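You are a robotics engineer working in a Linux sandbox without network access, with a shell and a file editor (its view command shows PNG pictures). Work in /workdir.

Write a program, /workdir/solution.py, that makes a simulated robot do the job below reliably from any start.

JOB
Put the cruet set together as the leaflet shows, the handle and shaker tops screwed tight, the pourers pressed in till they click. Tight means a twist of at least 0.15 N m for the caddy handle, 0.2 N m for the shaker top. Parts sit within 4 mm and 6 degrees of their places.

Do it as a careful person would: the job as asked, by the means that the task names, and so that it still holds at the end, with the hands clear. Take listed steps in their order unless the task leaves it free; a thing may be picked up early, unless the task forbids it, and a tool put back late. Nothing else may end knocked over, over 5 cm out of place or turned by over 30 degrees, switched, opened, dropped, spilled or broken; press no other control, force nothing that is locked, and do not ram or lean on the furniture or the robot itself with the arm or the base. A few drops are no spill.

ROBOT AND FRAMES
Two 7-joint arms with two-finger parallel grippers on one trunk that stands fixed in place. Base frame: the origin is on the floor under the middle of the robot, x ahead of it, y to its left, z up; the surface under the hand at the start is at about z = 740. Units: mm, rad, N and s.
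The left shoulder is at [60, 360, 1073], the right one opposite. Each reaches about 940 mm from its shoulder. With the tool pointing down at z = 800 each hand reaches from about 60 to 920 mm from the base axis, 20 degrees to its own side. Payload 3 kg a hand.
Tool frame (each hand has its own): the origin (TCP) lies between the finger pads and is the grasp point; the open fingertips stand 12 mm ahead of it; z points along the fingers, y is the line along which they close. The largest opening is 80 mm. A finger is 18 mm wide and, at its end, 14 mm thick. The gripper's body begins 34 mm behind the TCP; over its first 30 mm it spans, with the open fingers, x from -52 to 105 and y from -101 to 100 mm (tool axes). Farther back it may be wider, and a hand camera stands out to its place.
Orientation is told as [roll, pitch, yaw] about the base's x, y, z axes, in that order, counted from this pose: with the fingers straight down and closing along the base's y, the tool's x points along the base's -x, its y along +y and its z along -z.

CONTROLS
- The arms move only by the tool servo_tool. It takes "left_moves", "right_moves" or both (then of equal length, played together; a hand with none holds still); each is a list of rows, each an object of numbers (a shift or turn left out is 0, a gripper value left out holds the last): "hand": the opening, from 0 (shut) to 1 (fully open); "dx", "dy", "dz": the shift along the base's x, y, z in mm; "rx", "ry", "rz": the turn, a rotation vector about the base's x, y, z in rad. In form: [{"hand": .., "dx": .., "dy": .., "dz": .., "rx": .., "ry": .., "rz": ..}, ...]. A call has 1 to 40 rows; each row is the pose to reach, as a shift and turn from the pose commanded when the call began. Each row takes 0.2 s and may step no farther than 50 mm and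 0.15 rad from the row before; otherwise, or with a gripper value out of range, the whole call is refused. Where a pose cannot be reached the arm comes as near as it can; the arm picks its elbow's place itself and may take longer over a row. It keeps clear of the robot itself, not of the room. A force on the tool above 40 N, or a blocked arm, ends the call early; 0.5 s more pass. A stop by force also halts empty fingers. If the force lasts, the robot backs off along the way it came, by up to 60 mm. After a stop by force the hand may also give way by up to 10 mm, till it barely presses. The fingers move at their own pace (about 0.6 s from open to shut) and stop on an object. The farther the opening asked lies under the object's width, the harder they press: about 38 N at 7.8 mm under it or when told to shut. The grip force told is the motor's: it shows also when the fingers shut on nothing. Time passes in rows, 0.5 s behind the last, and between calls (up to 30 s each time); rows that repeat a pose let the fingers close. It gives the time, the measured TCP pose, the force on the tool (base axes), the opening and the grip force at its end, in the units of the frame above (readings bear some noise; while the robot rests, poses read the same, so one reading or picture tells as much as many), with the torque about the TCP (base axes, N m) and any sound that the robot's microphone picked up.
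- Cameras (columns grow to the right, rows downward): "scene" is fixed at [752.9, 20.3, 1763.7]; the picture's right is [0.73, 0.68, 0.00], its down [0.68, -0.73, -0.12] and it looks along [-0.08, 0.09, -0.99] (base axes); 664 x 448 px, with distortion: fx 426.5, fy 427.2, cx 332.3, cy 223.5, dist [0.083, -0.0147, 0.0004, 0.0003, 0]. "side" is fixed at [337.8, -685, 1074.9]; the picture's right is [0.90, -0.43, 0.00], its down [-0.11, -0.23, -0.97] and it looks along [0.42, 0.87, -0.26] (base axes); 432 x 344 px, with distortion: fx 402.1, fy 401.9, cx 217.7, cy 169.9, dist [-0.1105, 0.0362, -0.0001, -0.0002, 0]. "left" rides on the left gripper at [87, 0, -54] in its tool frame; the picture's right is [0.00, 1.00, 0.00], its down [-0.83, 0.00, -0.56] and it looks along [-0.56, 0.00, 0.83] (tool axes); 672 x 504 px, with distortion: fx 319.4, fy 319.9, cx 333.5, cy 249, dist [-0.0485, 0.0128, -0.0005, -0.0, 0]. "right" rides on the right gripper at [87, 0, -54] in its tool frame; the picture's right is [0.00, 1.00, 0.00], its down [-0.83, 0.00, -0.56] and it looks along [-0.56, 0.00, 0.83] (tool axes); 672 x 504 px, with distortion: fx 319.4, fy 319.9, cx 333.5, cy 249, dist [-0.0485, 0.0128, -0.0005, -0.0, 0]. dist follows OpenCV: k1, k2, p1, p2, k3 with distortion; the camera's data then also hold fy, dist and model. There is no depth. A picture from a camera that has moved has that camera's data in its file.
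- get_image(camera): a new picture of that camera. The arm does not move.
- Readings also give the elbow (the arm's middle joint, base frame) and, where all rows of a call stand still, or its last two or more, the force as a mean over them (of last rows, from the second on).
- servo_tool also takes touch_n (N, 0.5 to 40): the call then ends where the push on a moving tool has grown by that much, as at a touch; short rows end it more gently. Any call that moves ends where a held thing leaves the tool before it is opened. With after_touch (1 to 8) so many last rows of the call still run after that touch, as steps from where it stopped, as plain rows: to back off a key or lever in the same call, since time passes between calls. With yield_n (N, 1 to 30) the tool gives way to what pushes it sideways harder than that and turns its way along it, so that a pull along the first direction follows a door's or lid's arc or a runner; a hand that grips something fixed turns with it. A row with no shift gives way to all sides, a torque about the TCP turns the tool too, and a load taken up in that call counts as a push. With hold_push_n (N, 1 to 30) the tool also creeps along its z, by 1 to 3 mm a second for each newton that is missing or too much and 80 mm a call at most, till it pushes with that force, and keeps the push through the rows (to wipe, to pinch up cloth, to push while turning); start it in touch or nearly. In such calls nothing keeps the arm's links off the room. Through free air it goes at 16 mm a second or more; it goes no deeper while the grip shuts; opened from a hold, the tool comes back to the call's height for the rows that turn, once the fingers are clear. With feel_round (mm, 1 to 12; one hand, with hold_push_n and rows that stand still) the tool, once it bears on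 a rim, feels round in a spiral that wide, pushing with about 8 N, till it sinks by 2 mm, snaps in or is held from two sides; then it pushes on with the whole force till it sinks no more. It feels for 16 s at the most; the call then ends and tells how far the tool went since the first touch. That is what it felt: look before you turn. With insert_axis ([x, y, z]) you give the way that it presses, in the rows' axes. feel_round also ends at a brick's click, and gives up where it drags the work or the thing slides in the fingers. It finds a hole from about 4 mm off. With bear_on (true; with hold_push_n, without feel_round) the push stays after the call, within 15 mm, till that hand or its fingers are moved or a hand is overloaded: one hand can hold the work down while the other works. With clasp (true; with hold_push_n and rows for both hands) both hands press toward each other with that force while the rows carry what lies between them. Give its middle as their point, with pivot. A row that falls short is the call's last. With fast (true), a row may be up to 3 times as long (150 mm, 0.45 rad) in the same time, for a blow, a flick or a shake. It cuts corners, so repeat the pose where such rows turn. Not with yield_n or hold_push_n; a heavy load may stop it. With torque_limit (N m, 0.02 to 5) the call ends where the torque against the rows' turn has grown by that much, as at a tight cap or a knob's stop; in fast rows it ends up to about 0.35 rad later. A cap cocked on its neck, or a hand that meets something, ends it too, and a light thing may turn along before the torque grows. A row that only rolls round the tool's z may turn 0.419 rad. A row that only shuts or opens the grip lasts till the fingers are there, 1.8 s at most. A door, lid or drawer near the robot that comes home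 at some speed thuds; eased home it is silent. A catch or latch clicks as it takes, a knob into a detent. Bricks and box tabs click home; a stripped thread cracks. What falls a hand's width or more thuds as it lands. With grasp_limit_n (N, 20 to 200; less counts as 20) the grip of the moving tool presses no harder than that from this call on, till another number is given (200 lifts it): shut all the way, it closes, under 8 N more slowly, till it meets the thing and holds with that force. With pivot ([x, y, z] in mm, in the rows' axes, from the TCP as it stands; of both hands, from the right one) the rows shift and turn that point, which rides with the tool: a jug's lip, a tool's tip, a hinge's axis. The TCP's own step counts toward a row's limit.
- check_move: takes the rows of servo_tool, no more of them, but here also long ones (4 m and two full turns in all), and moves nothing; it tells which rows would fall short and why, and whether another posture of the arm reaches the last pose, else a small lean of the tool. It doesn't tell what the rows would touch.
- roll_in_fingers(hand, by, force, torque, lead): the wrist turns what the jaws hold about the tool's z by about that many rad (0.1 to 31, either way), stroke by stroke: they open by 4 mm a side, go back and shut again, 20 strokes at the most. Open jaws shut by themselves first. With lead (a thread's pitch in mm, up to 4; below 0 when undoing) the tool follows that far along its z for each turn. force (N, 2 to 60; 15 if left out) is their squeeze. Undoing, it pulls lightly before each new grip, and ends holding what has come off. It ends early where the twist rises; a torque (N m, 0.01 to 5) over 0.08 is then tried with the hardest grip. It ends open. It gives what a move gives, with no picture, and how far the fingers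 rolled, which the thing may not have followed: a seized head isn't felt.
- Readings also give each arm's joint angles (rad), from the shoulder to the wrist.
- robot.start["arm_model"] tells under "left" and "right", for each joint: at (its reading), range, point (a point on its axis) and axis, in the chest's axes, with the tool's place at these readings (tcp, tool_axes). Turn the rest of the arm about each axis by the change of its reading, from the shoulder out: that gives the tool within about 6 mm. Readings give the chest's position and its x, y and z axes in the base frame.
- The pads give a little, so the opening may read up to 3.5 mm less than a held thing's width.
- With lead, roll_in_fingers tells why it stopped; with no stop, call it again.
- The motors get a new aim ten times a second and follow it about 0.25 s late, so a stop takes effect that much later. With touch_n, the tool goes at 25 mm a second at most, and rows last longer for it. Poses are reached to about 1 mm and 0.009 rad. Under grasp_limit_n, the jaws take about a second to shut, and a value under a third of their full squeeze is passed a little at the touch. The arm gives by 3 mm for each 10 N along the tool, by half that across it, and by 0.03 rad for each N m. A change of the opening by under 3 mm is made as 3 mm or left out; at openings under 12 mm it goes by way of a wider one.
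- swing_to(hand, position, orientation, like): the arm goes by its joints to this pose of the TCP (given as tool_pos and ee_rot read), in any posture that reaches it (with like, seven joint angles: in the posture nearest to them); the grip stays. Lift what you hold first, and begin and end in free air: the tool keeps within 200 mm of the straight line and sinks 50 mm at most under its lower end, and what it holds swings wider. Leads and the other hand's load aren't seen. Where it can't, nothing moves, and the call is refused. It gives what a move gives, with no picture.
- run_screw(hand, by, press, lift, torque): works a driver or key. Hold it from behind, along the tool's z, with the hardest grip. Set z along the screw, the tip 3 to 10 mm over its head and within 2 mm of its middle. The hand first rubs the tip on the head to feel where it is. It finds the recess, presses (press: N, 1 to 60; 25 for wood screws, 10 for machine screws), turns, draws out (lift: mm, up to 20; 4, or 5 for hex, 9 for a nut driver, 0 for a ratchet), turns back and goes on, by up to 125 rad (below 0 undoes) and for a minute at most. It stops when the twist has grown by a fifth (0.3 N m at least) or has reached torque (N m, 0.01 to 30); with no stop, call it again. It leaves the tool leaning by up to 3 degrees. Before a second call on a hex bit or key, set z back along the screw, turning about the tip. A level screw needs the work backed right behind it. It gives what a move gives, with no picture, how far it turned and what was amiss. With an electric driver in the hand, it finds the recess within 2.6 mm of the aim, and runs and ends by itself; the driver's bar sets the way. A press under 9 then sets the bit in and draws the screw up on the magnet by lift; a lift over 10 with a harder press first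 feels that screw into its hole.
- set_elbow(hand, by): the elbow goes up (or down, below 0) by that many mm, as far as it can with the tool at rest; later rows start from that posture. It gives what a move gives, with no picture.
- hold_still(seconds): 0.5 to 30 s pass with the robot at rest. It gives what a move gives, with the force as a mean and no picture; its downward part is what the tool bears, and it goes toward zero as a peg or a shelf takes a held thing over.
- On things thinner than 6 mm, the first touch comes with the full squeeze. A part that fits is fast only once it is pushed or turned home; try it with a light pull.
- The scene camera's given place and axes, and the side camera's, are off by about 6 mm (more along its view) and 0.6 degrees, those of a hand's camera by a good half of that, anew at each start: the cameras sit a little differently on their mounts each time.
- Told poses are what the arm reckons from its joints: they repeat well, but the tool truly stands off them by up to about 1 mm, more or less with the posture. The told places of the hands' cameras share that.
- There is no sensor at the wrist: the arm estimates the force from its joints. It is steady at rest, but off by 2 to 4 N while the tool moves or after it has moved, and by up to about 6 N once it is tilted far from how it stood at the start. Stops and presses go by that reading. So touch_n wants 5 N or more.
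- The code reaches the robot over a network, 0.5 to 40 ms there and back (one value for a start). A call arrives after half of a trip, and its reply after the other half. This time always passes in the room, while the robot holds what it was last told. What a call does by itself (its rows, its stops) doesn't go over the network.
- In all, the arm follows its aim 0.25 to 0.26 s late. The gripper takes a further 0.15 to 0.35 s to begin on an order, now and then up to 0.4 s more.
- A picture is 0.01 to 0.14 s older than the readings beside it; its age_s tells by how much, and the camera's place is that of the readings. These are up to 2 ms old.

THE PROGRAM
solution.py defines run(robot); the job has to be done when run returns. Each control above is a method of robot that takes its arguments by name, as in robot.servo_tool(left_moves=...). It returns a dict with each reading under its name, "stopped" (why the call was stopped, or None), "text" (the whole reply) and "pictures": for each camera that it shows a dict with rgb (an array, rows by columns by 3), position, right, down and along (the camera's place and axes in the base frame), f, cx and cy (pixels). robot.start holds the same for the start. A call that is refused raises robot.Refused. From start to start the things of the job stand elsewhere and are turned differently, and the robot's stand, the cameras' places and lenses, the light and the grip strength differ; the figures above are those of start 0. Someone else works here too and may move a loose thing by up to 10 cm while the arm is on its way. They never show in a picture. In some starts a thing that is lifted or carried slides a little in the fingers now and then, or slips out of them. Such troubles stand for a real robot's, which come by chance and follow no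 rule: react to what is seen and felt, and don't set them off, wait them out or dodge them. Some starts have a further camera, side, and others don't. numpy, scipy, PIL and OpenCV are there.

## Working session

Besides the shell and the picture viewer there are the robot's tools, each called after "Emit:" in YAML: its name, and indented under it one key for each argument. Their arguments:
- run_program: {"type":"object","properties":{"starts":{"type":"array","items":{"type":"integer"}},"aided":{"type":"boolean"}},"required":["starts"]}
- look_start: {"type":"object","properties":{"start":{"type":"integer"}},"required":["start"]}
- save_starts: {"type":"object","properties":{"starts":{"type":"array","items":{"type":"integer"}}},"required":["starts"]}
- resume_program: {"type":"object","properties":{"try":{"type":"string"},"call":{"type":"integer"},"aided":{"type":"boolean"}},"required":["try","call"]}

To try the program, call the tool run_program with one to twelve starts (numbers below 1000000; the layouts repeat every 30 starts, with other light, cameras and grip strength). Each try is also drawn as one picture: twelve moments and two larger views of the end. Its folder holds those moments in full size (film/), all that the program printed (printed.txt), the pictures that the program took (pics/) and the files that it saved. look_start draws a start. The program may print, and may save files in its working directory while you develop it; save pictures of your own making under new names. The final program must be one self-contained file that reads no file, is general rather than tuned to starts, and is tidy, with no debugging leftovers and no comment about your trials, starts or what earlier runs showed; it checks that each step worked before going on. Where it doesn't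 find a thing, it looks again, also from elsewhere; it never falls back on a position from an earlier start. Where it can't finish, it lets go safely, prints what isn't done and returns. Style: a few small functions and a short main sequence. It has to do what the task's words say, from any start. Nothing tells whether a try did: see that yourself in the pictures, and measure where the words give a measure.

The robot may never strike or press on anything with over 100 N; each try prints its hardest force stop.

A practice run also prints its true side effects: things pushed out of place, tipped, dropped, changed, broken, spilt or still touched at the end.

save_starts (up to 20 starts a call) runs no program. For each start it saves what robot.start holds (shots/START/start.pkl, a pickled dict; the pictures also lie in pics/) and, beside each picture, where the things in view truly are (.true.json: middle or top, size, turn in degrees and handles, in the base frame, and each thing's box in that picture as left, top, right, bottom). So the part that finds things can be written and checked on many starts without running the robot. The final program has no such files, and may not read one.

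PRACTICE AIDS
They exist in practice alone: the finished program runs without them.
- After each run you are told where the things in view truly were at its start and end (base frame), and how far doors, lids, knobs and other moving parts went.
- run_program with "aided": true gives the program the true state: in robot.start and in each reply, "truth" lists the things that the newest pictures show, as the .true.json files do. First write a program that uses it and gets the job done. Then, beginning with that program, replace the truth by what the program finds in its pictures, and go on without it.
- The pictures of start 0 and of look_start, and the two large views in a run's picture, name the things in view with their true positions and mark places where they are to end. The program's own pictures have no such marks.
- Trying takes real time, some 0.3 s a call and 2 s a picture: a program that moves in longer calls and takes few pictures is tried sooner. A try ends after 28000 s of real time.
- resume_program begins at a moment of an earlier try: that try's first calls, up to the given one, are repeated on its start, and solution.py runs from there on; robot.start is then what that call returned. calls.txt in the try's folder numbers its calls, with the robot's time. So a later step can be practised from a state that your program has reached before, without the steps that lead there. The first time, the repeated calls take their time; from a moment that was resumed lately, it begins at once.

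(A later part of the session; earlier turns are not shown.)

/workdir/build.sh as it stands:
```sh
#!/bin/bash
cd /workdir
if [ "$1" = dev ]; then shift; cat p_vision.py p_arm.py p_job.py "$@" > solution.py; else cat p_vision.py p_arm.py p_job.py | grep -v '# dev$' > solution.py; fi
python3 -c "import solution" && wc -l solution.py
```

```bash
cd /workdir; cat p_job.py
```

```text
# ---------------------------------------------------------------- finding

STILL_THERE = 0.22      # the agreement from which a part counts as being where it is expected

# The middles of three overlapping stretches of the table, which are searched for the parts.
AHEAD, TO_THE_LEFT, TO_THE_RIGHT = (np.array([x, y, TABLE]) for x, y in ((670, 50), (700, 300), (700, -220)))

# Where the hand stands to look at a thing: how far short of it, how far swung round it, and how high.
FAR_STATIONS = [(200, 0, 1080), (170, -0.7, 980), (170, 0.7, 980)]
NEAR_STATIONS = [(0, 0, 950), (0, 0, 830), (0, -1.5, 860), (0, 1.5, 860)]


def standing(kind):
    return [spin(yaw) for yaw in np.arange(-kind.period / 2, kind.period / 2, 0.14)] or [spin(0)]


def calibrate(arm, base, stations, radius):
    """Finds the base, and from pictures of it from several sides, how the hand's camera truly sits."""
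    for first in range(3):
        views = [arm.look_at(base.place, *stations[first])]
        score, place, turn = search(views, BASE, level(base.place, TABLE), radius, standing(BASE))
        if score < BASE.seen:
            continue
        base.place = place
        views += [arm.look_at(place, *station) for k, station in enumerate(stations) if k != first]
        place, turn, change = refine(views, BASE, place, turn, (10, 10, 0, 0, 0, 0.1), (16, 12, 8, 4, 2, 2, 2),
                                     mount_freedom=(5, 5, 5, 0.01, 0.01, 0.01))
        scores = [match([View(view.data, arm.mount + change)], BASE, place, turn) for view in views]
        log(" calibrate", arm.name, place, np.array(scores), (arm.mount + change) * [1, 1, 1, 57, 57, 57])  # dev
        if min(scores) > BASE.seen:
            base.place, base.turn, arm.mount = place, turn, arm.mount + change
            return
    raise Trouble("the base is not to be seen")


def postures(part, parts):
    """The heights of the foot and the turns in which the part may be found."""
    kind = part.kind
    if not part.handled or kind is BASE:
        return [(kind.floor, standing(kind))]
    on_plate = [TABLE + 58] if parts[1].seated else []
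    quarters = [[spin(yaw, np.pi / 2) for yaw in yaws] for yaws in np.arange(64).reshape(4, 16) * np.pi / 32]
    return ([(floor, standing(kind)) for floor in {kind.floor, TABLE, TABLE + 5, TABLE + 16, *on_plate}] +
            [(floor + kind.girth, lying) for floor in (TABLE + 2, *on_plate) for lying in quarters if kind.waist])


def sighted(views, part, centre, radius, options, others):
    """Searches the pictures for the part in these postures, away from the others; tells whether it was found."""
    taken = [p.middle for p in others if not p.kind.period]
    score, place, turn = max((search(views, part.kind, level(centre, floor), radius, turns, taken)
                              for floor, turns in options), key=lambda found: found[0])
    log(" sighted", part.name, radius, round(score, 2), place, turn.apply(UP))  # dev
    if score > part.kind.seen:
        part.place, part.turn = place, turn
        if part.kind is JAR and part.lying:
            part.place, part.turn = end_for_end(views, place, turn)
    return score > part.kind.seen


def locate(arm, wanted, centre, radius, parts):
    """Finds the wanted parts round a centre, looking again from other sides and from farther off if need be.

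    The loose parts beside them are checked as well, so that none is taken for another. Clear glass comes last.
    """
    for scope, back, swing in ((radius, 0.5, 0), (radius, 0.5, 0.6), (radius, 0, 0), (radius + 100, 0.5, -0.5), (320, 0.5, 0)):
        views = [arm.look_at(centre, back * scope, swing + side, min(850 + 0.8 * scope, 1090)) for side in (-0.4, 0.4)]
        known = [p for p in parts if p.place is not None and not (p in wanted and p.handled)]
        missing = [p for p in wanted if p not in known]
        missing += [p for p in known if not p.seated and span(p.middle - centre) < 120
                    and not sighted(views, p, p.middle, 6, [(p.place[2], [p.turn])], [])]
        for part in sorted(missing, key=lambda p: (p.kind is JAR, p in wanted)):
            area = (centre, scope) if part in wanted else (part.middle, 110)
            others = [p for p in parts if p.place is not None and p not in missing]
            if sighted(views, part, *area, postures(part, parts), others):
                missing.remove(part)
        wanted = [p for p in wanted if p in missing]
        if not wanted:
            return
    raise Trouble(f"the {wanted[0].name} is not to be seen")


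def measure(views, part, freedom, reaches=(8, 4, 2, 2), least=STILL_THERE):
    """Sharpens the part's place by the pictures; the newest of them must show it there."""
    place, turn, _ = refine(views, part.kind, part.place, part.turn, freedom, reaches)
    score = match(views[-1:], part.kind, place, turn)
    log("   measure", part.name, round(score, 2), place, place - part.place, np.degrees((turn * part.turn.inv()).as_rotvec()))  # dev
    if score < least:
        raise Trouble(f"the {part.name} is not where it was")
    part.place, part.turn = place, turn


def measure_load(arm):
    """Sees how the held part sits in the fingers now, for it may have slid down in them."""
    part, view = arm.load, arm.look()
    places = part.place + np.outer(np.arange(-10, 6, 0.25), UP)
    part.place = places[agreement(view, part.kind, places, part.turn).argmax()]
    freedom = (0.4, 0.4, 1, 0.01, 0.01, 0.02 * bool(part.kind.period))
    measure([view], part, freedom, (6, 3, 2, 2))
    log("   slid", part.place - places[40])  # dev
    arm.take(part)


def find_caddy(arm, base, plate):
    """Measures the caddy's place and turn, by the plate once that is on; returns the pictures that show it."""
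    frames = [(PLATE, 50)] * plate.handled + [(BASE, 0)] * (not plate.fast)
    for height, swings in ((965, (1.4, -0.2)), (1000, (1.0, -0.6)), (1050, (0.6, -0.9))):
        views, found = [arm.look_at(base.place, height - 965, swing * arm.side, height) for swing in swings], []
        for radius in (10, 160):
            found += [search(views, kind, level(base.place, TABLE + rise), radius, [t * base.turn for t in standing(kind)])
                      for kind, rise in frames]
            score, place, turn = max(found, key=lambda f: f[0])
            if score > PLATE.seen:
                break
        log(" caddy", round(score, 2), place, np.degrees(turn.as_rotvec()))  # dev
        if score > 0.3:
            moved = span(place - base.place)
            base.place, base.turn = level(place, TABLE), spin(turn.as_euler("xyz")[2])
            if moved < 25:
                return views
    raise Trouble("the caddy is not to be seen")


def sits(views, part):
    """Whether the pictures show the part on its seat. Notes its place if they do."""
    kind = part.kind
    freedom = (1.5, 1.5, 2 * (kind.entry < 40), 0, 0, 0.03 * bool(kind.period))
    place, turn, _ = refine(views, kind, part.rest, part.host.turn, freedom, (6, 3, 2, 2))
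    score, off = match(views, kind, place, turn), place - part.seat
    part.seated = score > (STILL_THERE if part.seated else kind.seen) and span(off) < 4 and -4 < off[2] < 4 + kind.proud
    part.fast &= part.seated and off[2] < 4
    log("   seat", part.name, round(score, 2), off, np.degrees(turn.as_rotvec()), part.seated, part.fast)  # dev
    if part.seated:
        part.place, part.turn = place, part.host.turn
    return part.seated


def inspect(arm, part, parts):
    """Measures the caddy, and sees whether the part sits on it; if it doesn't, measures the vessel that it goes on."""
    views = find_caddy(arm, *parts[:2])
    for p in parts[1:]:
        if p.seated:
            p.place, p.turn = p.rest, p.host.turn
    if not (part.handled and sits(views, part)) and not part.host.kind.period:
        sits(views, part.host)


# ---------------------------------------------------------------- handling

def fan(yaw):
    """Yaws all round, the nearest to this one first."""
    return yaw + np.array(sorted(np.arange(-15, 16) * 0.2, key=abs))


def clearest(arm, poses, opening, parts):
    """The first of the poses that leaves the hand room among the parts, or else the one that leaves the most."""
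    points = hand_points(opening)
    return max(poses, key=lambda pose: (arm.can_twist_to(pose), min(np.maximum(*gaps(points, pose, parts)).min(), 9)))


def grasp(arm, part, poses, parts):
    """Comes down to the clearest of the poses, following the part by eye on the way, and shuts the fingers on it."""
    kind, views = part.kind, []
    opening = part.grip_width + (13 if part.lying else 22)
    floor = max(part.grip_point[2] - kind.girth, TABLE) if part.lying else min(part.place[2], TABLE + 5)
    poses = [level(pose, pose[2] + max(floor + 2.5 - lowest(pose), 0)) for pose in poses]
    pose = clearest(arm, poses, opening, [p for p in parts if p is not part])
    arm.travel(aloft(pose))
    arm.grip(opening)
    above = 28 + (kind.girth if part.lying else kind.height - kind.grip)
    for rises in ([max(arm.pose[2] - pose[2], above)], [above], [12, 9, 6, 4, 2, 0]):
        if arm.move(*(level(pose, pose[2] + rise) for rise in rises), slack=8, touch_n=8):
            pose[2] = max(pose[2], arm.pose[2] - rises[-1]) + 1.5
        views.append(arm.look())
        measure(views, part, leeway(kind, part.turn), least=STILL_THERE if rises[-1] else 0)    # at last it is in shadow
        pose[:2] = part.grip_point[:2]
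    if np.linalg.norm((pose - arm.pose)[:3]) > 1:
        arm.move(pose, touch_n=8)
    arm.grip(0)
    log(" grasp", part.name, arm.reply["time"], arm.pose, arm.read("gripper_width"), arm.read("finger_force"))  # dev
    part.handled, part.seated = True, False
    if abs(arm.read("gripper_width") - part.grip_width) > 3 + 2 * part.lying:
        raise Trouble(f"the fingers missed the {part.name}")
    across = turn_of(arm.pose).apply([0, 1, 0])
    part.place = part.place + across * ((arm.pose[:3] - part.grip_point) @ across)
    if not kind.period and not part.lying:
        part.turn = spin(pose[5])
    arm.take(part)


def pick(arm, part, parts, yaws=fan(0)):
    """Takes a part from above: the plate through its two big holes, a lying part round its waist."""
    if part.kind is PLATE:
        poses = [arm.posed(part.grip_point, part.turn * spin(yaw)) for yaw in (np.pi / 4, -3 * np.pi / 4)]
    else:
        yaws = azimuth(part.axis) + np.array([0, np.pi]) if part.lying else yaws
        poses = [arm.over(part.grip_point, yaw) for yaw in yaws]
    grasp(arm, part, poses, parts)


def carry(arm, places, turn, parts):
    """Carries the held part over these places in short, careful steps, no higher than the things on the way call for."""
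    part = arm.load
    points = np.vstack([hand_points(arm.width), arm.hold[0] + arm.hold[1].apply(part.kind.bulk)])
    others = [p for p in parts if p is not part]

    def clearing(pose):
        aside, above = gaps(points, pose, others)
        return pose[2] + max(SKIM - lowest(pose, points), 7 - above[aside < 10].min(initial=np.inf))

    way = [level(pose, 0) for pose in (arm.pose, *(arm.bringing(place, turn) for place in places))]
    for pose in way[1:-1]:
        pose[5] += arm.twist(way[-1]) - arm.twist(pose)
    way = way[:1] + subdivide(way, 12)
    heights = [clearing(pose) for pose in way]
    log(" carry", part.name, arm.reply["time"], np.round(heights[::2]).astype(int), way[-1])  # dev
    for k in range(0, len(way), 2):
        height = max(heights[k:k + 3])
        if not -15 < height - arm.pose[2] < 2:
            arm.move(level(arm.pose, height))
        height = max(height, arm.pose[2])
        if arm.move(*(level(pose, height) for pose in way[k + 1:k + 3]), touch_n=10):
            raise Trouble(f"the {part.name} met something on the way")


def set_down(arm, place, turn, entry=0.0):
    """Lines the held part up just over the rim of its place and lowers it till it rests there."""
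    part, play = arm.load, 2.5 + entry / 10
    for attempt in range(9):
        start = place + 0.55 * np.sqrt(attempt) * heading(2.4 * attempt) + (entry + 3) * UP
        arm.move(level(arm.pose, max(arm.pose[2], arm.bringing(start, turn)[2])))
        measure_load(arm)
        for share in (1, 1 / 2, 1 / 3):
            arm.move(arm.pose + share * (arm.bringing(start, turn) - arm.pose), touch_n=8)
        touched = arm.sink(entry + 7 + play, 8)
        log(" set_down", part.name, arm.reply["time"], touched, part.place - place)  # dev
        if touched and abs(part.place[2] - place[2]) < play:
            return
    raise Trouble(f"the {part.name} does not go into its place")


def let_go(arm):
    """Opens the fingers a little, and takes the hand straight up."""
    arm.grip(arm.read("gripper_width") + 16)
    arm.move(aloft(arm.pose))


def put_down(arm):
    """Lowers the held part till it touches, and lets go of it."""
    arm.load = None
    arm.sink(lowest(arm.pose) - TABLE, 6)
    let_go(arm)


def put_aside(arm, turn, parts):
    """Puts the held part down on the arm's spare spot."""
    carry(arm, [arm.spare - turn.apply(arm.load.kind.height / 2 * UP)], turn, parts)
    put_down(arm)


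def stand_up(arm, part, parts):
    """Lays a fallen part where there is room, and takes it there at a slant so that the hand can turn it upright.

    A tall part is then stood on the table and taken from above; a short one stays in the slanted hand.
    """
    yaw = azimuth(arm.spare - arm.shoulder) - arm.side * np.pi / 2
    part.tries += 1
    pick(arm, part, parts)
    part.tries = 0
    put_aside(arm, spin(yaw - azimuth(part.axis)) * part.turn, parts)
    locate(arm, [part], arm.spare, 70, parts)
    if part.lying and abs(wrap(azimuth(part.axis) - yaw)) > 0.7:
        raise Trouble(f"the {part.name} does not lie as it was laid")
    if part.lying:
        grasp(arm, part, [arm.posed(part.grip_point + 5 * UP, spin(azimuth(part.axis), 0.7))], parts)
        if part.kind.waist > 55:
            put_aside(arm, spin(yaw), parts)
            locate(arm, [part], arm.spare, 70, parts)
    if not arm.load and part.lying:
        raise Trouble(f"the {part.name} does not stand")


def recover(arm, parts):
    """Puts aside what the hand still holds, or else down where it is, and takes the hand away."""
    for way_out in (lambda: put_aside(arm, arm.load.turn, parts), lambda: put_down(arm), lambda: let_go(arm)):
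        with suppress(Trouble, arm.robot.Refused):
            way_out() if arm.load else let_go(arm)
            return arm.unwind()


# ---------------------------------------------------------------- fastening

def regrip(arm, part, yaw):
    """Opens the fingers round a seated part, turns the hand to the yaw and takes the part anew."""
    height = part.seat[2] + part.kind.grip + 1.5
    arm.grip(part.kind.width + 12)
    arm.move(arm.over(level(part.place, height), yaw))
    measure([arm.look()], part, (1, 1, 2, 0, 0, 0))
    pose = arm.over(level(part.place, height), yaw)
    if span(pose - arm.pose) > 0.7 or abs(pose[2] - arm.pose[2]) > 2:
        arm.move(pose)
    arm.grip(0)
    if abs(arm.read("gripper_width") - part.kind.width) > 3:
        raise Trouble(f"the fingers missed the {part.name}")


def stroke(arm, part, arc, push, torque):
    """Pushes on the held part and turns it clockwise; returns the angle turned and whether the torque stopped it."""
    before = arm.pose[5]
    if push > 15:
        arm.servo([{"dz": -0.08 * push * k} for k in (1, 2, 3)])
    rows = [{"rz": -float(angle)} for angle in [0] * 4 + list(np.linspace(0, arc, int(arc / 0.14) + 2)[1:])]
    stopped = arm.servo(rows, hold_push_n=push, torque_limit=torque)
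    log("   stroke", arm.reply["time"], push, round(before - arm.pose[5], 2), torque, arm.pose, arm.read("ft_force"), arm.read("moment"))  # dev
    angle, pressed = before - arm.pose[5], arm.read("ft_force")[2]
    if pressed > 4:
        arm.servo([{"dz": 0.35 * float(pressed)}])
    part.place = level(arm.pose[:3], part.place[2])
    return angle, "torque" in (stopped or "")


def screw(arm, part, yaw, arc, thread, firm):
    """Runs the held part down its thread, then tightens it under a firm push till the torque has stopped it twice.

    A stop eases the twist again, so the last strokes go on till the fingers or the jar slip.
    """
    arm.load, stops, pulled_up = None, 0, 0.0
    for _ in range(32):
        if part.wound < thread:
            angle, stopped = stroke(arm, part, min(arc, thread - part.wound + 0.2), 9, 0.35)
            part.wound += max(angle, 0.4 * stopped)
        else:
            angle, stopped = stroke(arm, part, 0.5, firm, 0.3 if stops < 2 else 0.9)
            pulled_up += angle * (stops >= 2)
            stops += stopped
        if pulled_up > 0.85:
            return
        regrip(arm, part, yaw)
    raise Trouble(f"the {part.name} does not come tight")


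def press(arm, part):
    """Presses the held part home till it clicks; if the fingers slide, their tips press on its shoulder."""
    arm.load = None
    for force, on_shoulder in ((22, False), (30, False), (30, True), (39, True)):
        if "snap" in arm.reply["text"]:
            return
        if on_shoulder:
            arm.grip(part.kind.width + 12)
            arm.move(level(arm.pose, part.seat[2] + 42))
            arm.grip(12)
        arm.sink(force * 0.5 + 6, force, step=0.8)
    if "snap" not in arm.reply["text"]:
        raise Trouble(f"the {part.name} does not click")


# ---------------------------------------------------------------- the job

def list_parts():
    """The parts in the leaflet's order."""
    base = Part("base", BASE)
    plate = Part("gallery plate", PLATE, base, (0, 0, 50))
    handle = Part("handle", HANDLE, plate, (0, 0, 8))
    jars = [Part(f"{name} jar", JAR, plate, (39 * s, 39 * s, -34)) for name, s in (("first", 1), ("second", -1))]
    tops = [Part(f"top of the {jar.name}", TOP, jar, (0, 0, 79)) for jar in jars]
    bottles = [Part("oil bottle", OIL, plate, (-39, 39, -34)), Part("vinegar bottle", VINEGAR, plate, (39, -39, -34))]
    pourers = [Part(f"pourer of the {bottle.name}", POURER, bottle, (0, 0, 108)) for bottle in bottles]
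    return [base, plate, handle, *jars, *tops, *bottles, *pourers]


def survey(left, right, parts):
    """Finds every part; returns a free spot between the robot and the trays."""
    base, plate, handle = parts[:3]
    jars, tops, bottles, pourers = (parts[k:k + 2] for k in (3, 5, 7, 9))
    base.place = AHEAD
    for arm, other in ((right, left), (left, right)):
        other.park()
        calibrate(arm, base, FAR_STATIONS, 300)
    locate(left, [plate, handle], TO_THE_LEFT, 300, parts)
    locate(left, pourers, plate.place + (60, 0, 0), 130, parts)
    left.park()
    locate(right, tops + bottles, TO_THE_RIGHT, 300, parts)
    locate(right, jars, np.mean([p.place for p in tops + bottles], axis=0), 130, parts)
    for pair in (jars, tops, pourers):
        pair[0].place, pair[1].place = sorted((p.place for p in pair), key=lambda place: abs(place[1] - base.place[1]))
    spot = np.array([min(p.place[0] for p in tops) - 180, 0, TABLE])
    for arm in (left, right):
        arm.spare = spot + (-10, 280 * arm.side, 0)
    return spot


def facing(arm, place):
    """The caddy's yaw at which this arm's wrist has the range to turn both shaker tops."""
    return azimuth(place - arm.shoulder) - 1.6


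def place_base(left, right, parts, spot):
    """Sets the base down on the free spot with a corner to the front, and calibrates both cameras on it."""
    base, yaw = parts[0], facing(right, spot) + 0.12
    arm, other = sorted((left, right), key=lambda a: span(base.place - a.shoulder))
    other.park()
    locate(arm, [base], base.place, 130, parts)
    if span(base.place - spot) > 15:
        pick(arm, base, parts)
        turn = spin(wrap(yaw - base.turn.as_rotvec()[2], np.pi / 2)) * base.turn
        carry(arm, [spot + (20, base.place[1], 0), spot], turn, parts)
        set_down(arm, spot, turn)
        let_go(arm)
    calibrate(arm, base, NEAR_STATIONS, 130)
    arm.park()
    calibrate(other, base, NEAR_STATIONS, 130)
    base.turn = spin(yaw + wrap(base.turn.as_rotvec()[2] - yaw, np.pi / 2))
    base.seated = base.fast = True


def turn_caddy(arm, swing, parts):
    """Lifts the caddy by its handle, turns it and sets it down again."""
    base, handle = parts[0], parts[2]
    pick(arm, handle, parts, fan(1.4 - swing / 2))
    arm.load, handle.seated = None, True
    arm.move(arm.pose + (0, 0, 10, 0, 0, 0), arm.pose + (0, 0, 10, 0, 0, swing))
    arm.sink(16, 6)
    let_go(arm)
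    base.turn = spin(swing) * base.turn


def working_yaws(arm, part, centre):
    """The yaws in which the hand may hold a part on its seat; for a part that is turned, where each stroke begins."""
    if part.kind is HANDLE:
        return [azimuth(part.seat - arm.shoulder) + 1.4]
    return [azimuth(part.seat - centre) + 0.55] if part.kind in (JAR, TOP) else fan(0)


def bring(arm, part, parts):
    """Fetches the part and sets it on its seat, coming round the caddy from the side; the hand still holds it."""
    base, kind = parts[0], part.kind
    locate(arm, [part], part.middle, 130, parts)
    if part.lying:
        stand_up(arm, part, parts)
    if not arm.load:
        pick(arm, part, parts)
    rest, part.wound = part.rest, 0.0
    if kind is PLATE:
        own = part.turn.as_euler("xyz")[2]
        yaws = own + wrap(base.turn.as_rotvec()[2] - own, np.pi) + np.array([0, np.pi])
    else:
        yaws = fan(azimuth(rest - arm.shoulder) - 2 * arm.side) if part.lying else working_yaws(arm, part, base.place)
    poses = [arm.bringing(rest, spin(yaw)) for yaw in yaws]
    turn = turn_of(clearest(arm, poses, kind.width + 16, [p for p in parts if p not in (part, part.host)])) * arm.hold[1]
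    side = azimuth(part.place - base.place)
    if span(rest - base.place) > 20:
        outward = azimuth(rest - base.place)
        side = outward + np.clip(wrap(side - outward), -1, 1)
    carry(arm, [base.place + (200 if kind is PLATE else 130) * heading(side), rest], turn, parts)
    set_down(arm, rest, turn, kind.entry)
    part.seated = True


def fit(left, right, part, parts):
    """Brings the part to its seat if it is not there, fastens it, and sees that it sits."""
    base, kind = parts[0], part.kind
    arm, other = (left, right) if kind in (PLATE, HANDLE, POURER) else (right, left)
    other.park()
    log("=====", part.name, arm.reply["time"])  # dev
    inspect(arm, part, parts)
    swing = wrap(facing(right, base.place) - base.turn.as_rotvec()[2])
    if kind in (JAR, TOP) and abs(swing) > 0.38:
        turn_caddy(arm, swing, parts)
        inspect(arm, part, parts)
    if not part.host.fast:
        raise Trouble(f"the {part.host.name} has left its place")
    if not part.seated:
        bring(arm, part, parts)
    yaws = working_yaws(arm, part, base.place)
    if kind.proud and (not arm.load or abs(arm.pose[4]) > 0.6):
        let_go(arm)
        pick(arm, part, parts, yaws)
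    if kind is HANDLE:
        screw(arm, part, yaws[0], arc=3.0, thread=6.1 * 2 * np.pi, firm=12)
    elif kind is TOP:
        screw(arm, part, yaws[0], arc=1.1, thread=1.5 * 2 * np.pi, firm=22)
    elif kind is POURER:
        press(arm, part)
    let_go(arm)
    part.seated = part.fast = True
    inspect(arm, part, parts)
    if not part.fast:
        raise Trouble(f"the {part.name} does not sit in its place")


def run(robot):
    left, right = Arm(robot, "left"), Arm(robot, "right")
    parts, spot = list_parts(), None
    while (part := next((p for p in parts if not p.fast), None)) and part.setbacks < 10:
        try:
            if spot is None:
                spot = survey(left, right, parts)
            elif part.kind is BASE:
                place_base(left, right, parts, spot)
            else:
                fit(left, right, part, parts)
        except (Trouble, robot.Refused) as trouble:
            print("Trouble:", trouble)
            log("TROUBLE", trouble)  # dev
            part.setbacks, part.handled, part.fast = part.setbacks + 1, True, False
            for arm in (left, right):
                recover(arm, parts)
    for arm in (left, right):
        with suppress(Trouble, robot.Refused):
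            arm.park()
    undone = [part.name for part in parts if not part.fast]
    print("Not done: " + ", ".join(undone) if undone else "The cruet set is assembled.")
```

```bash
cd /workdir; ./build.sh dev hooks.py; cat hooks.py; cat p_vision.py
```

```text
1058 solution.py


# dev hooks
import pickle
_NAMES = {BASE: 'caddy base', PLATE: 'gallery plate', HANDLE: 'caddy handle', JAR: 'shaker jar', TOP: 'shaker top', OIL: 'oil bottle', VINEGAR: 'vinegar bottle', POURER: 'pourer'}
_H = {BASE: 68, PLATE: 8, HANDLE: 118, JAR: 90, TOP: 18, OIL: 122, VINEGAR: 122, POURER: 56}
_LOG, _truth, _parts = [], [], []
def note(self, r):
    global _truth
    _truth = r.get('truth') or []
    _LOG.append(dict(arm=self.name, mount=self.mount.copy(), truth=_truth, time=self.reply['time'], pose=self.pose,
                     load=self.load and self.load.name,
                     parts=[(p.name, None if p.place is None else p.place.copy(), p.turn.as_rotvec(), p.seated, p.fast) for p in _parts]))
    pickle.dump(_LOG, open('log.pkl', 'wb'))
    log('   pic', len(_LOG), self.name, self.reply['time'])
def _err(part):
    c = [t for t in _truth if t['name'] == _NAMES[part.kind]]
    if not c or part.place is None: return 'no truth'
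    mid = part.place + part.axis * _H[part.kind] / 2
    t = min(c, key=lambda t: np.linalg.norm(np.array(t['centre']) - mid))
    return f"err {mid - t['centre']} true {t['centre']} yaw {t.get('yaw')} tilt {t.get('tilt')}"
def _wrap(f, show):
    def g(*a, **k):
        try: return f(*a, **k)
        finally:
            for p in show(*a) if _truth else (): log('     T', p.name, _err(p))
    return g
measure = _wrap(measure, lambda views, part, *a: [part])
inspect = _wrap(inspect, lambda arm, part, parts: [part.host, part])
locate = _wrap(locate, lambda arm, wanted, *a: wanted)
_list = list_parts
def list_parts():
    _parts[:] = _list()
    return _parts
"""Assembles the cruet set: base, gallery plate, handle, jars, shaker tops, bottles, pourers.

Lengths are in mm and angles in rad. A part's place is the middle of its foot. A hand's pose is
[x, y, z, roll, pitch, yaw]; with all angles at zero the fingers point down and the camera is at the back.
"""
from contextlib import suppress
from dataclasses import dataclass

import cv2
import numpy as np
from scipy.spatial.distance import cdist
from scipy.spatial.transform import Rotation as Rot

UP = np.array([0.0, 0.0, 1.0])
TABLE = 740.0
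np.set_printoptions(precision=2, suppress=True, linewidth=200, legacy="1.25")  # dev
log = lambda *a, f=open("log.txt", "w", buffering=1): print(*a, file=f)  # dev


def heading(angle):
    return np.array([np.cos(angle), np.sin(angle), 0.0])


def azimuth(vector):
    return np.arctan2(vector[1], vector[0])


def span(vector):
    return np.hypot(vector[0], vector[1])


def wrap(angle, period=2 * np.pi):
    return (angle + period / 2) % period - period / 2


def spin(yaw, pitch=0.0):
    return Rot.from_euler("ZY", [yaw, pitch])


# ---------------------------------------------------------------- shapes

def solid(profile, half=0.0, at=(0.0, 0.0), spacing=3.0):
    """Edge points of a (radius, height) profile swept round an axis, or round a square of that half width.

    A row holds the place, the edge's direction, the normals of its two faces, and 1 for a crease.
    """
    profile = np.array(profile, float)
    steps = np.diff(profile, axis=0)
    faces = steps[:, ::-1] * [1, -1] / np.hypot(*steps.T)[:, None]
    centre, rows = np.array([*at, 0.0]), []

    def normal(face, angle):
        return face[0] * heading(angle) + face[1] * UP

    for (r, z), below, above in zip(profile[1:-1], faces, faces[1:]):
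        count = max(3, round(r * np.pi / 2 / spacing))
        for side in np.arange(4) * np.pi / 2:
            out, along = heading(side), heading(side + np.pi / 2)
            rim = [(half * out + s * along, side) for s in np.arange(spacing / 2 - half, half, spacing)]
            rim += [(half * (out + along), side + (k + 0.5) / count * np.pi / 2) for k in range(count)]
            rows += [[*(centre + p + r * heading(a) + z * UP), *heading(a + np.pi / 2),
                      *normal(below, a), *normal(above, a), below @ above < 0.86] for p, a in rim]
    for start, step, face in zip(profile, steps, faces):
        count = round(abs(step[1]) / spacing) if face[0] > 0 and not half else 0
        for r, z in (start + step * (k + 0.5) / count for k in range(count)):
            rows += [[*(centre + r * heading(a) + z * UP), *normal(step / np.hypot(*step), a),
                      *normal(face, a - np.pi / 24), *normal(face, a + np.pi / 24), 0]
                     for a in np.arange(24) * np.pi / 12]
    return np.array(rows)


def bore(radius, height, at):
    return solid([(radius + 5, height), (radius, height), (radius, 0), (radius + 5, 0)], at=at, spacing=4)


@dataclass(eq=False)
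class Kind:
    """What is known of one sort of part."""
    edges: np.ndarray
    floor: float                # height of its foot as it is laid out
    grip: float                 # height over the foot at which it is taken
    width: float                # the opening when it is held there
    entry: float = 0.0          # how far its foot sinks from the rim of its seat to where it rests
    proud: float = 0.0          # how far it sinks from there as it is fastened
    waist: float = 0.0          # where along it it is taken when it lies
    seen: float = 0.36          # the agreement with a picture from which it counts as found
    tint: tuple = (-1, 1, -1)   # least and most red over green, least green over blue
    period: float = 0.0         # the turn after which it looks the same; 0 if it is round
    profile: np.ndarray = None

    def __post_init__(self):
        self.height, self.girth = self.edges[:, 2].max(), span(self.edges.T).max()
        filled = np.vstack([self.edges[:, :3] * (k, k, 1) for k in np.linspace(1, 0, 8)])
        self.bulk = filled[np.unique(np.round(filled / 8), axis=0, return_index=True)[1]]


def turned(profile, mouth, **facts):
    top = profile[-1][1]
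    edges = solid([(0, 0), *profile, (mouth, top)] + [(mouth, top - 1)] * (mouth > 0))
    return Kind(edges, profile=np.array(profile, float), **facts)


BASE = Kind(np.vstack([solid([(0, 0), (30, 0), (30, 16), (0, 16)], half=45, spacing=4),
                       solid([(12, 16), (12, 50), (0, 50)], spacing=6), solid([(3, 58), (3, 68), (0, 68)], spacing=5)]),
            floor=TABLE, grip=46, width=23.5, seen=0.6, tint=(-0.01, 0.09, 0.07), period=np.pi / 2)
PLATE = Kind(np.vstack([solid([(0, 0), (28.7, 0), (28.7, 7.4), (0, 7.4)], half=43.3, spacing=4),
                        bore(24.2, 7, (-39, 39)), bore(24.2, 7, (39, -39)), bore(20, 7, (39, 39)), bore(20, 7, (-39, -39))]),
             floor=755, grip=5, width=65, entry=8, seen=0.55, tint=(0.06, 1, 0.06), period=np.pi)
HANDLE = turned([(10.5, 0), (10.5, 13), (6, 20), (6, 95), (14.5, 99), (14.5, 113), (10, 118)], 0,
                floor=745, grip=106.5, width=28.8, entry=4, proud=6, waist=106, tint=(0, 1, 0.05))
JAR = turned([(16, 0), (19, 3), (19, 74.5), (15, 78.5), (15, 90)], 13, floor=745, grip=75, width=37.3, entry=42, waist=66)
TOP = turned([(19, 0), (19, 14.8), (16.1, 18)], 1.4, floor=745, grip=15, width=37, entry=7, proud=4, waist=15, seen=0.5)
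OIL, VINEGAR = (turned([(21, 0), (23, 2), (23, 85), (18.5, 94), (11.5, 105.5), (11.5, 122)], 8,
                       floor=745, grip=118, width=22.5, entry=42, waist=80, seen=0.42, tint=tint)
                for tint in ((-1, -0.05, 0.1), (0, 1, 0.08)))
POURER = turned([(6.5, 0), (8, 14), (11.5, 14), (11.5, 23), (9, 25), (4.5, 25), (2.5, 56)], 1.6,
                floor=747, grip=28, width=21.6, entry=12.6, proud=1.4, waist=27, seen=0.3)


# ---------------------------------------------------------------- seeing

class View:
    """One picture, with the camera's place corrected by the mount's measured shift and turn."""

    def __init__(self, data, mount=np.zeros(6)):
        self.data, self.mount = data, np.array(mount, float)
        self.axes = np.array([data["right"], data["down"], data["along"]], float)
        self.eye = data["position"] + self.mount[:3] @ self.axes
        self.rgb = cv2.GaussianBlur(data["rgb"].astype(np.float32), (0, 0), 0.7)
        self.rgb *= 100 / np.median(self.rgb.max(axis=2))
        gx, gy = (cv2.Sobel(self.rgb, cv2.CV_32F, *d, scale=1 / 8) for d in ((1, 0), (0, 1)))
        xx, yy, xy = (cv2.GaussianBlur(g.sum(2), (0, 0), 0.9) for g in (gx * gx, gy * gy, gx * gy))
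        strength = xx + yy + 3 * np.median(xx + yy) + 1.5
        self.grain = np.dstack([xx - yy, 2 * xy]) / strength[..., None]

    def project(self, points, mount=None):
        mount = self.mount if mount is None else mount
        axes = Rot.from_rotvec(mount[3:]).as_matrix() @ self.axes
        q = (points - (self.data["position"] + mount[:3] @ self.axes)) @ axes.T
        depth = np.maximum(q[..., 2], 1.0)
        x, y = np.clip(q[..., 0] / depth, -2, 2), np.clip(q[..., 1] / depth, -2, 2)
        k1, k2, p1, p2, k3 = self.data.get("dist", np.zeros(5))
        r = x * x + y * y
        scale = 1 + r * (k1 + r * (k2 + r * k3))
        u = x * scale + 2 * p1 * x * y + p2 * (r + 2 * x * x)
        v = y * scale + 2 * p2 * x * y + p1 * (r + 2 * y * y)
        return np.stack([self.data["f"] * u + self.data["cx"],
                         self.data.get("fy", self.data["f"]) * v + self.data["cy"]], -1)

    def outline(self, kind, place, turn):
        """The part's edge points that the camera sees, with their unit normals in the picture."""
        eye = turn.inv().apply(self.eye - place)
        first, second = (((eye - kind.edges[:, :3]) * kind.edges[:, k:k + 3]).sum(1) > 0 for k in (6, 9))
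        seen = kind.edges[(first != second) | (first & (kind.edges[:, 12] > 0))]
        if kind.profile is not None:
            rays = seen[:, :3] + np.geomspace(0.01, 0.4, 16)[:, None, None] * (eye - seen[:, :3])
            girth = np.interp(rays[..., 2], kind.profile[:, 1], kind.profile[:, 0], 0, 0)
            seen = seen[(np.hypot(rays[..., 0], rays[..., 1]) > girth - 0.7).all(0)]
        points = place + turn.apply(seen[:, :3])
        along = self.project(points + 0.1 * turn.apply(seen[:, 3:6])) - self.project(points)
        return seen[:, :3], along[:, ::-1] * [1, -1] / (np.hypot(*along.T)[:, None] + 1e-12)


def sample(image, pixels):
    return cv2.remap(image, pixels.astype(np.float32), None, cv2.INTER_LINEAR, borderMode=cv2.BORDER_CONSTANT)


def agreement(view, kind, places, turn, grain=None, most=1000):
    """How well the picture's edges run along the part's outline, at each of some neighbouring places."""
    points, normals = view.outline(kind, places.mean(0), turn)
    some = np.linspace(0, len(points) - 1, min(most, len(points))).astype(int)
    found = sample(view.grain if grain is None else grain, view.project(places[:, None] + turn.apply(points[some])))
    nx, ny = normals[some].T
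    return (found[..., 0] * (nx * nx - ny * ny) + found[..., 1] * 2 * nx * ny).mean(1)


def match(views, kind, place, turn):
    return np.mean([agreement(view, kind, place[None], turn)[0] for view in views])


def nearest_edges(view, pixels, normals, reach):
    """For each point the distance along its normal to the best edge within reach, and that edge's weight."""
    steps = np.arange(-reach - 1, reach + 1.01, 0.5)
    colours = sample(view.rgb, pixels[:, None] + steps[None, :, None] * normals[:, None])
    slope = np.linalg.norm(colours[:, 2:] - colours[:, :-2], axis=2)
    peak = (slope[:, 1:-1] >= slope[:, :-2]) & (slope[:, 1:-1] > slope[:, 2:])
    merit = peak * slope[:, 1:-1] * np.exp(-(steps[2:-2] / reach) ** 2)
    rows, best = np.arange(len(pixels)), merit.argmax(1)
    left, mid, right = (slope[rows, best + k] for k in range(3))
    offset = steps[best + 2] + 0.25 * (right - left) / np.maximum(2 * mid - left - right, 1e-6)
    inside = (colours.sum(2) > 0).all(1) & (merit.max(1) > 0)
    return np.where(inside, offset, 0), inside * mid ** 2 / (mid ** 2 + 30)


def refine(views, kind, place, turn, freedom, reaches, mount_freedom=(0,) * 6):
    """Fits the part's outline to the pictures' edges; returns its place and turn, and the change of the mount.

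    A freedom tells how far each of three shifts and three turns may well be off.
    """
    scale = np.array([*freedom, *mount_freedom], float)
    free = np.eye(12)[scale > 0] * scale
    x = np.zeros(len(free))

    def state(x):
        change = x @ free
        return place + change[:3], Rot.from_rotvec(change[3:6]) * turn, change[6:]

    def pixels(view, points, x):
        p, r, mount = state(x)
        return view.project(p + r.apply(points), view.mount + mount)

    for reach in reaches:
        slopes, gaps, weights = [], [], []
        for view in views:
            points, normals = view.outline(kind, *state(x)[:2])
            now = pixels(view, points, x)
            gap, weight = nearest_edges(view, now, normals, reach)
            slopes.append(np.array([((pixels(view, points, x + d) - now) * normals).sum(1) / 1e-3
                                    for d in 1e-3 * np.eye(len(x))]).T)
            gaps.append(gap)
            weights.append(weight)
        slopes, gaps, weights = np.vstack(slopes), np.hstack(gaps), np.hstack(weights)
        step = np.zeros(len(x))
        for spread in np.geomspace(reach, max(0.4, reach / 5), 8):
            w = weights / (1 + ((gaps - slopes @ step) / spread) ** 2) ** 2
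            step = np.linalg.solve(slopes.T @ (w[:, None] * slopes) + np.eye(len(x)), slopes.T @ (w * gaps) - x)
        x = x + step
    return state(x)


def tinted(view, kind, places, turn):
    """Whether the picture has the part's colour where the part would be, at each place."""
    probes = ([28 * heading(a) + 10 * UP for a in np.arange(4) * np.pi / 2] if kind.period
              else np.outer([0.4, 0.6, 0.7, 0.9], kind.height * UP))
    colour = np.median(sample(view.rgb, view.project(places[:, None] + turn.apply(probes))), axis=1)
    red, green, blue = colour.T / np.maximum(colour.sum(1), 1)
    return (kind.tint[0] < red - green) & (red - green < kind.tint[1]) & (green - blue > kind.tint[2]) & (green > 0)


def end_for_end(views, place, turn):
    """A lying jar's outline fits either way round: returns the place and turn with the neck where the thread shows."""
    def texture(height):
        spots = place + turn.apply([(0, y, height + z) for y in range(-12, 13, 3) for z in range(-3, 4)])
        return sum(np.linalg.norm(sample(view.grain, view.project(spots[None])), axis=2).mean() for view in views)

    return (place, turn) if texture(85) > texture(-8) else (place + turn.apply(77.5 * UP), spin(np.pi) * turn)


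def leeway(kind, turn):
    """How far a resting part may be off in a fit; one that stands on its foot keeps to its floor."""
    if kind is PLATE or turn.apply(UP)[2] < 0.7:
        return 3, 3, 2, 0.04, 0.04, 0.1
    return 3, 3, 0, 0, 0, 0.1 * bool(kind.period)


def search(views, kind, centre, radius, turns, taken=(), step=3.0):
    """The best match (agreement, place, turn) of a part whose foot is level with the centre, off the taken places."""
    grains = [cv2.GaussianBlur(v.grain, (0, 0), 0.4 * step * v.data["f"] / np.linalg.norm(v.eye - centre)) for v in views]
    side = np.arange(-7.5, 8) * step
    tile = np.array([(x, y, 0) for x in side for y in side])
    ticks = np.arange(-np.ceil(radius / 16 / step), np.ceil(radius / 16 / step) + 1) * 16 * step
    rough = []
    for middles in (centre + tile + (x, y, 0) for x in ticks for y in ticks):
        free = span((middles - centre).T) <= radius
        for place in taken:
            free &= span((middles - place).T) > 22
        for turn in turns if free.any() else ():
            places = middles[free] - turn.apply(kind.height / 2 * UP) * [1, 1, 0]
            places = places[np.any([tinted(view, kind, places, turn) for view in views], axis=0)]
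            if len(places):
                scores = sum(agreement(view, kind, places, turn, grain, most=90) for view, grain in zip(views, grains))
                rough.append((scores.max(), places[scores.argmax()], turn))
    found = [(0.0, centre, turns[0])]
    for _, place, turn in sorted(rough, key=lambda m: -m[0])[:8]:
        place, turn, _ = refine(views, kind, place, turn, leeway(kind, turn), (6, 3, 2, 2))
        found.append((match(views, kind, place, turn), place, turn))
    log("   search", [(round(m[0], 2), *m[1].round()) for m in sorted(found, key=lambda m: -m[0])[:4]])  # dev
    return max(found, key=lambda m: m[0])
```

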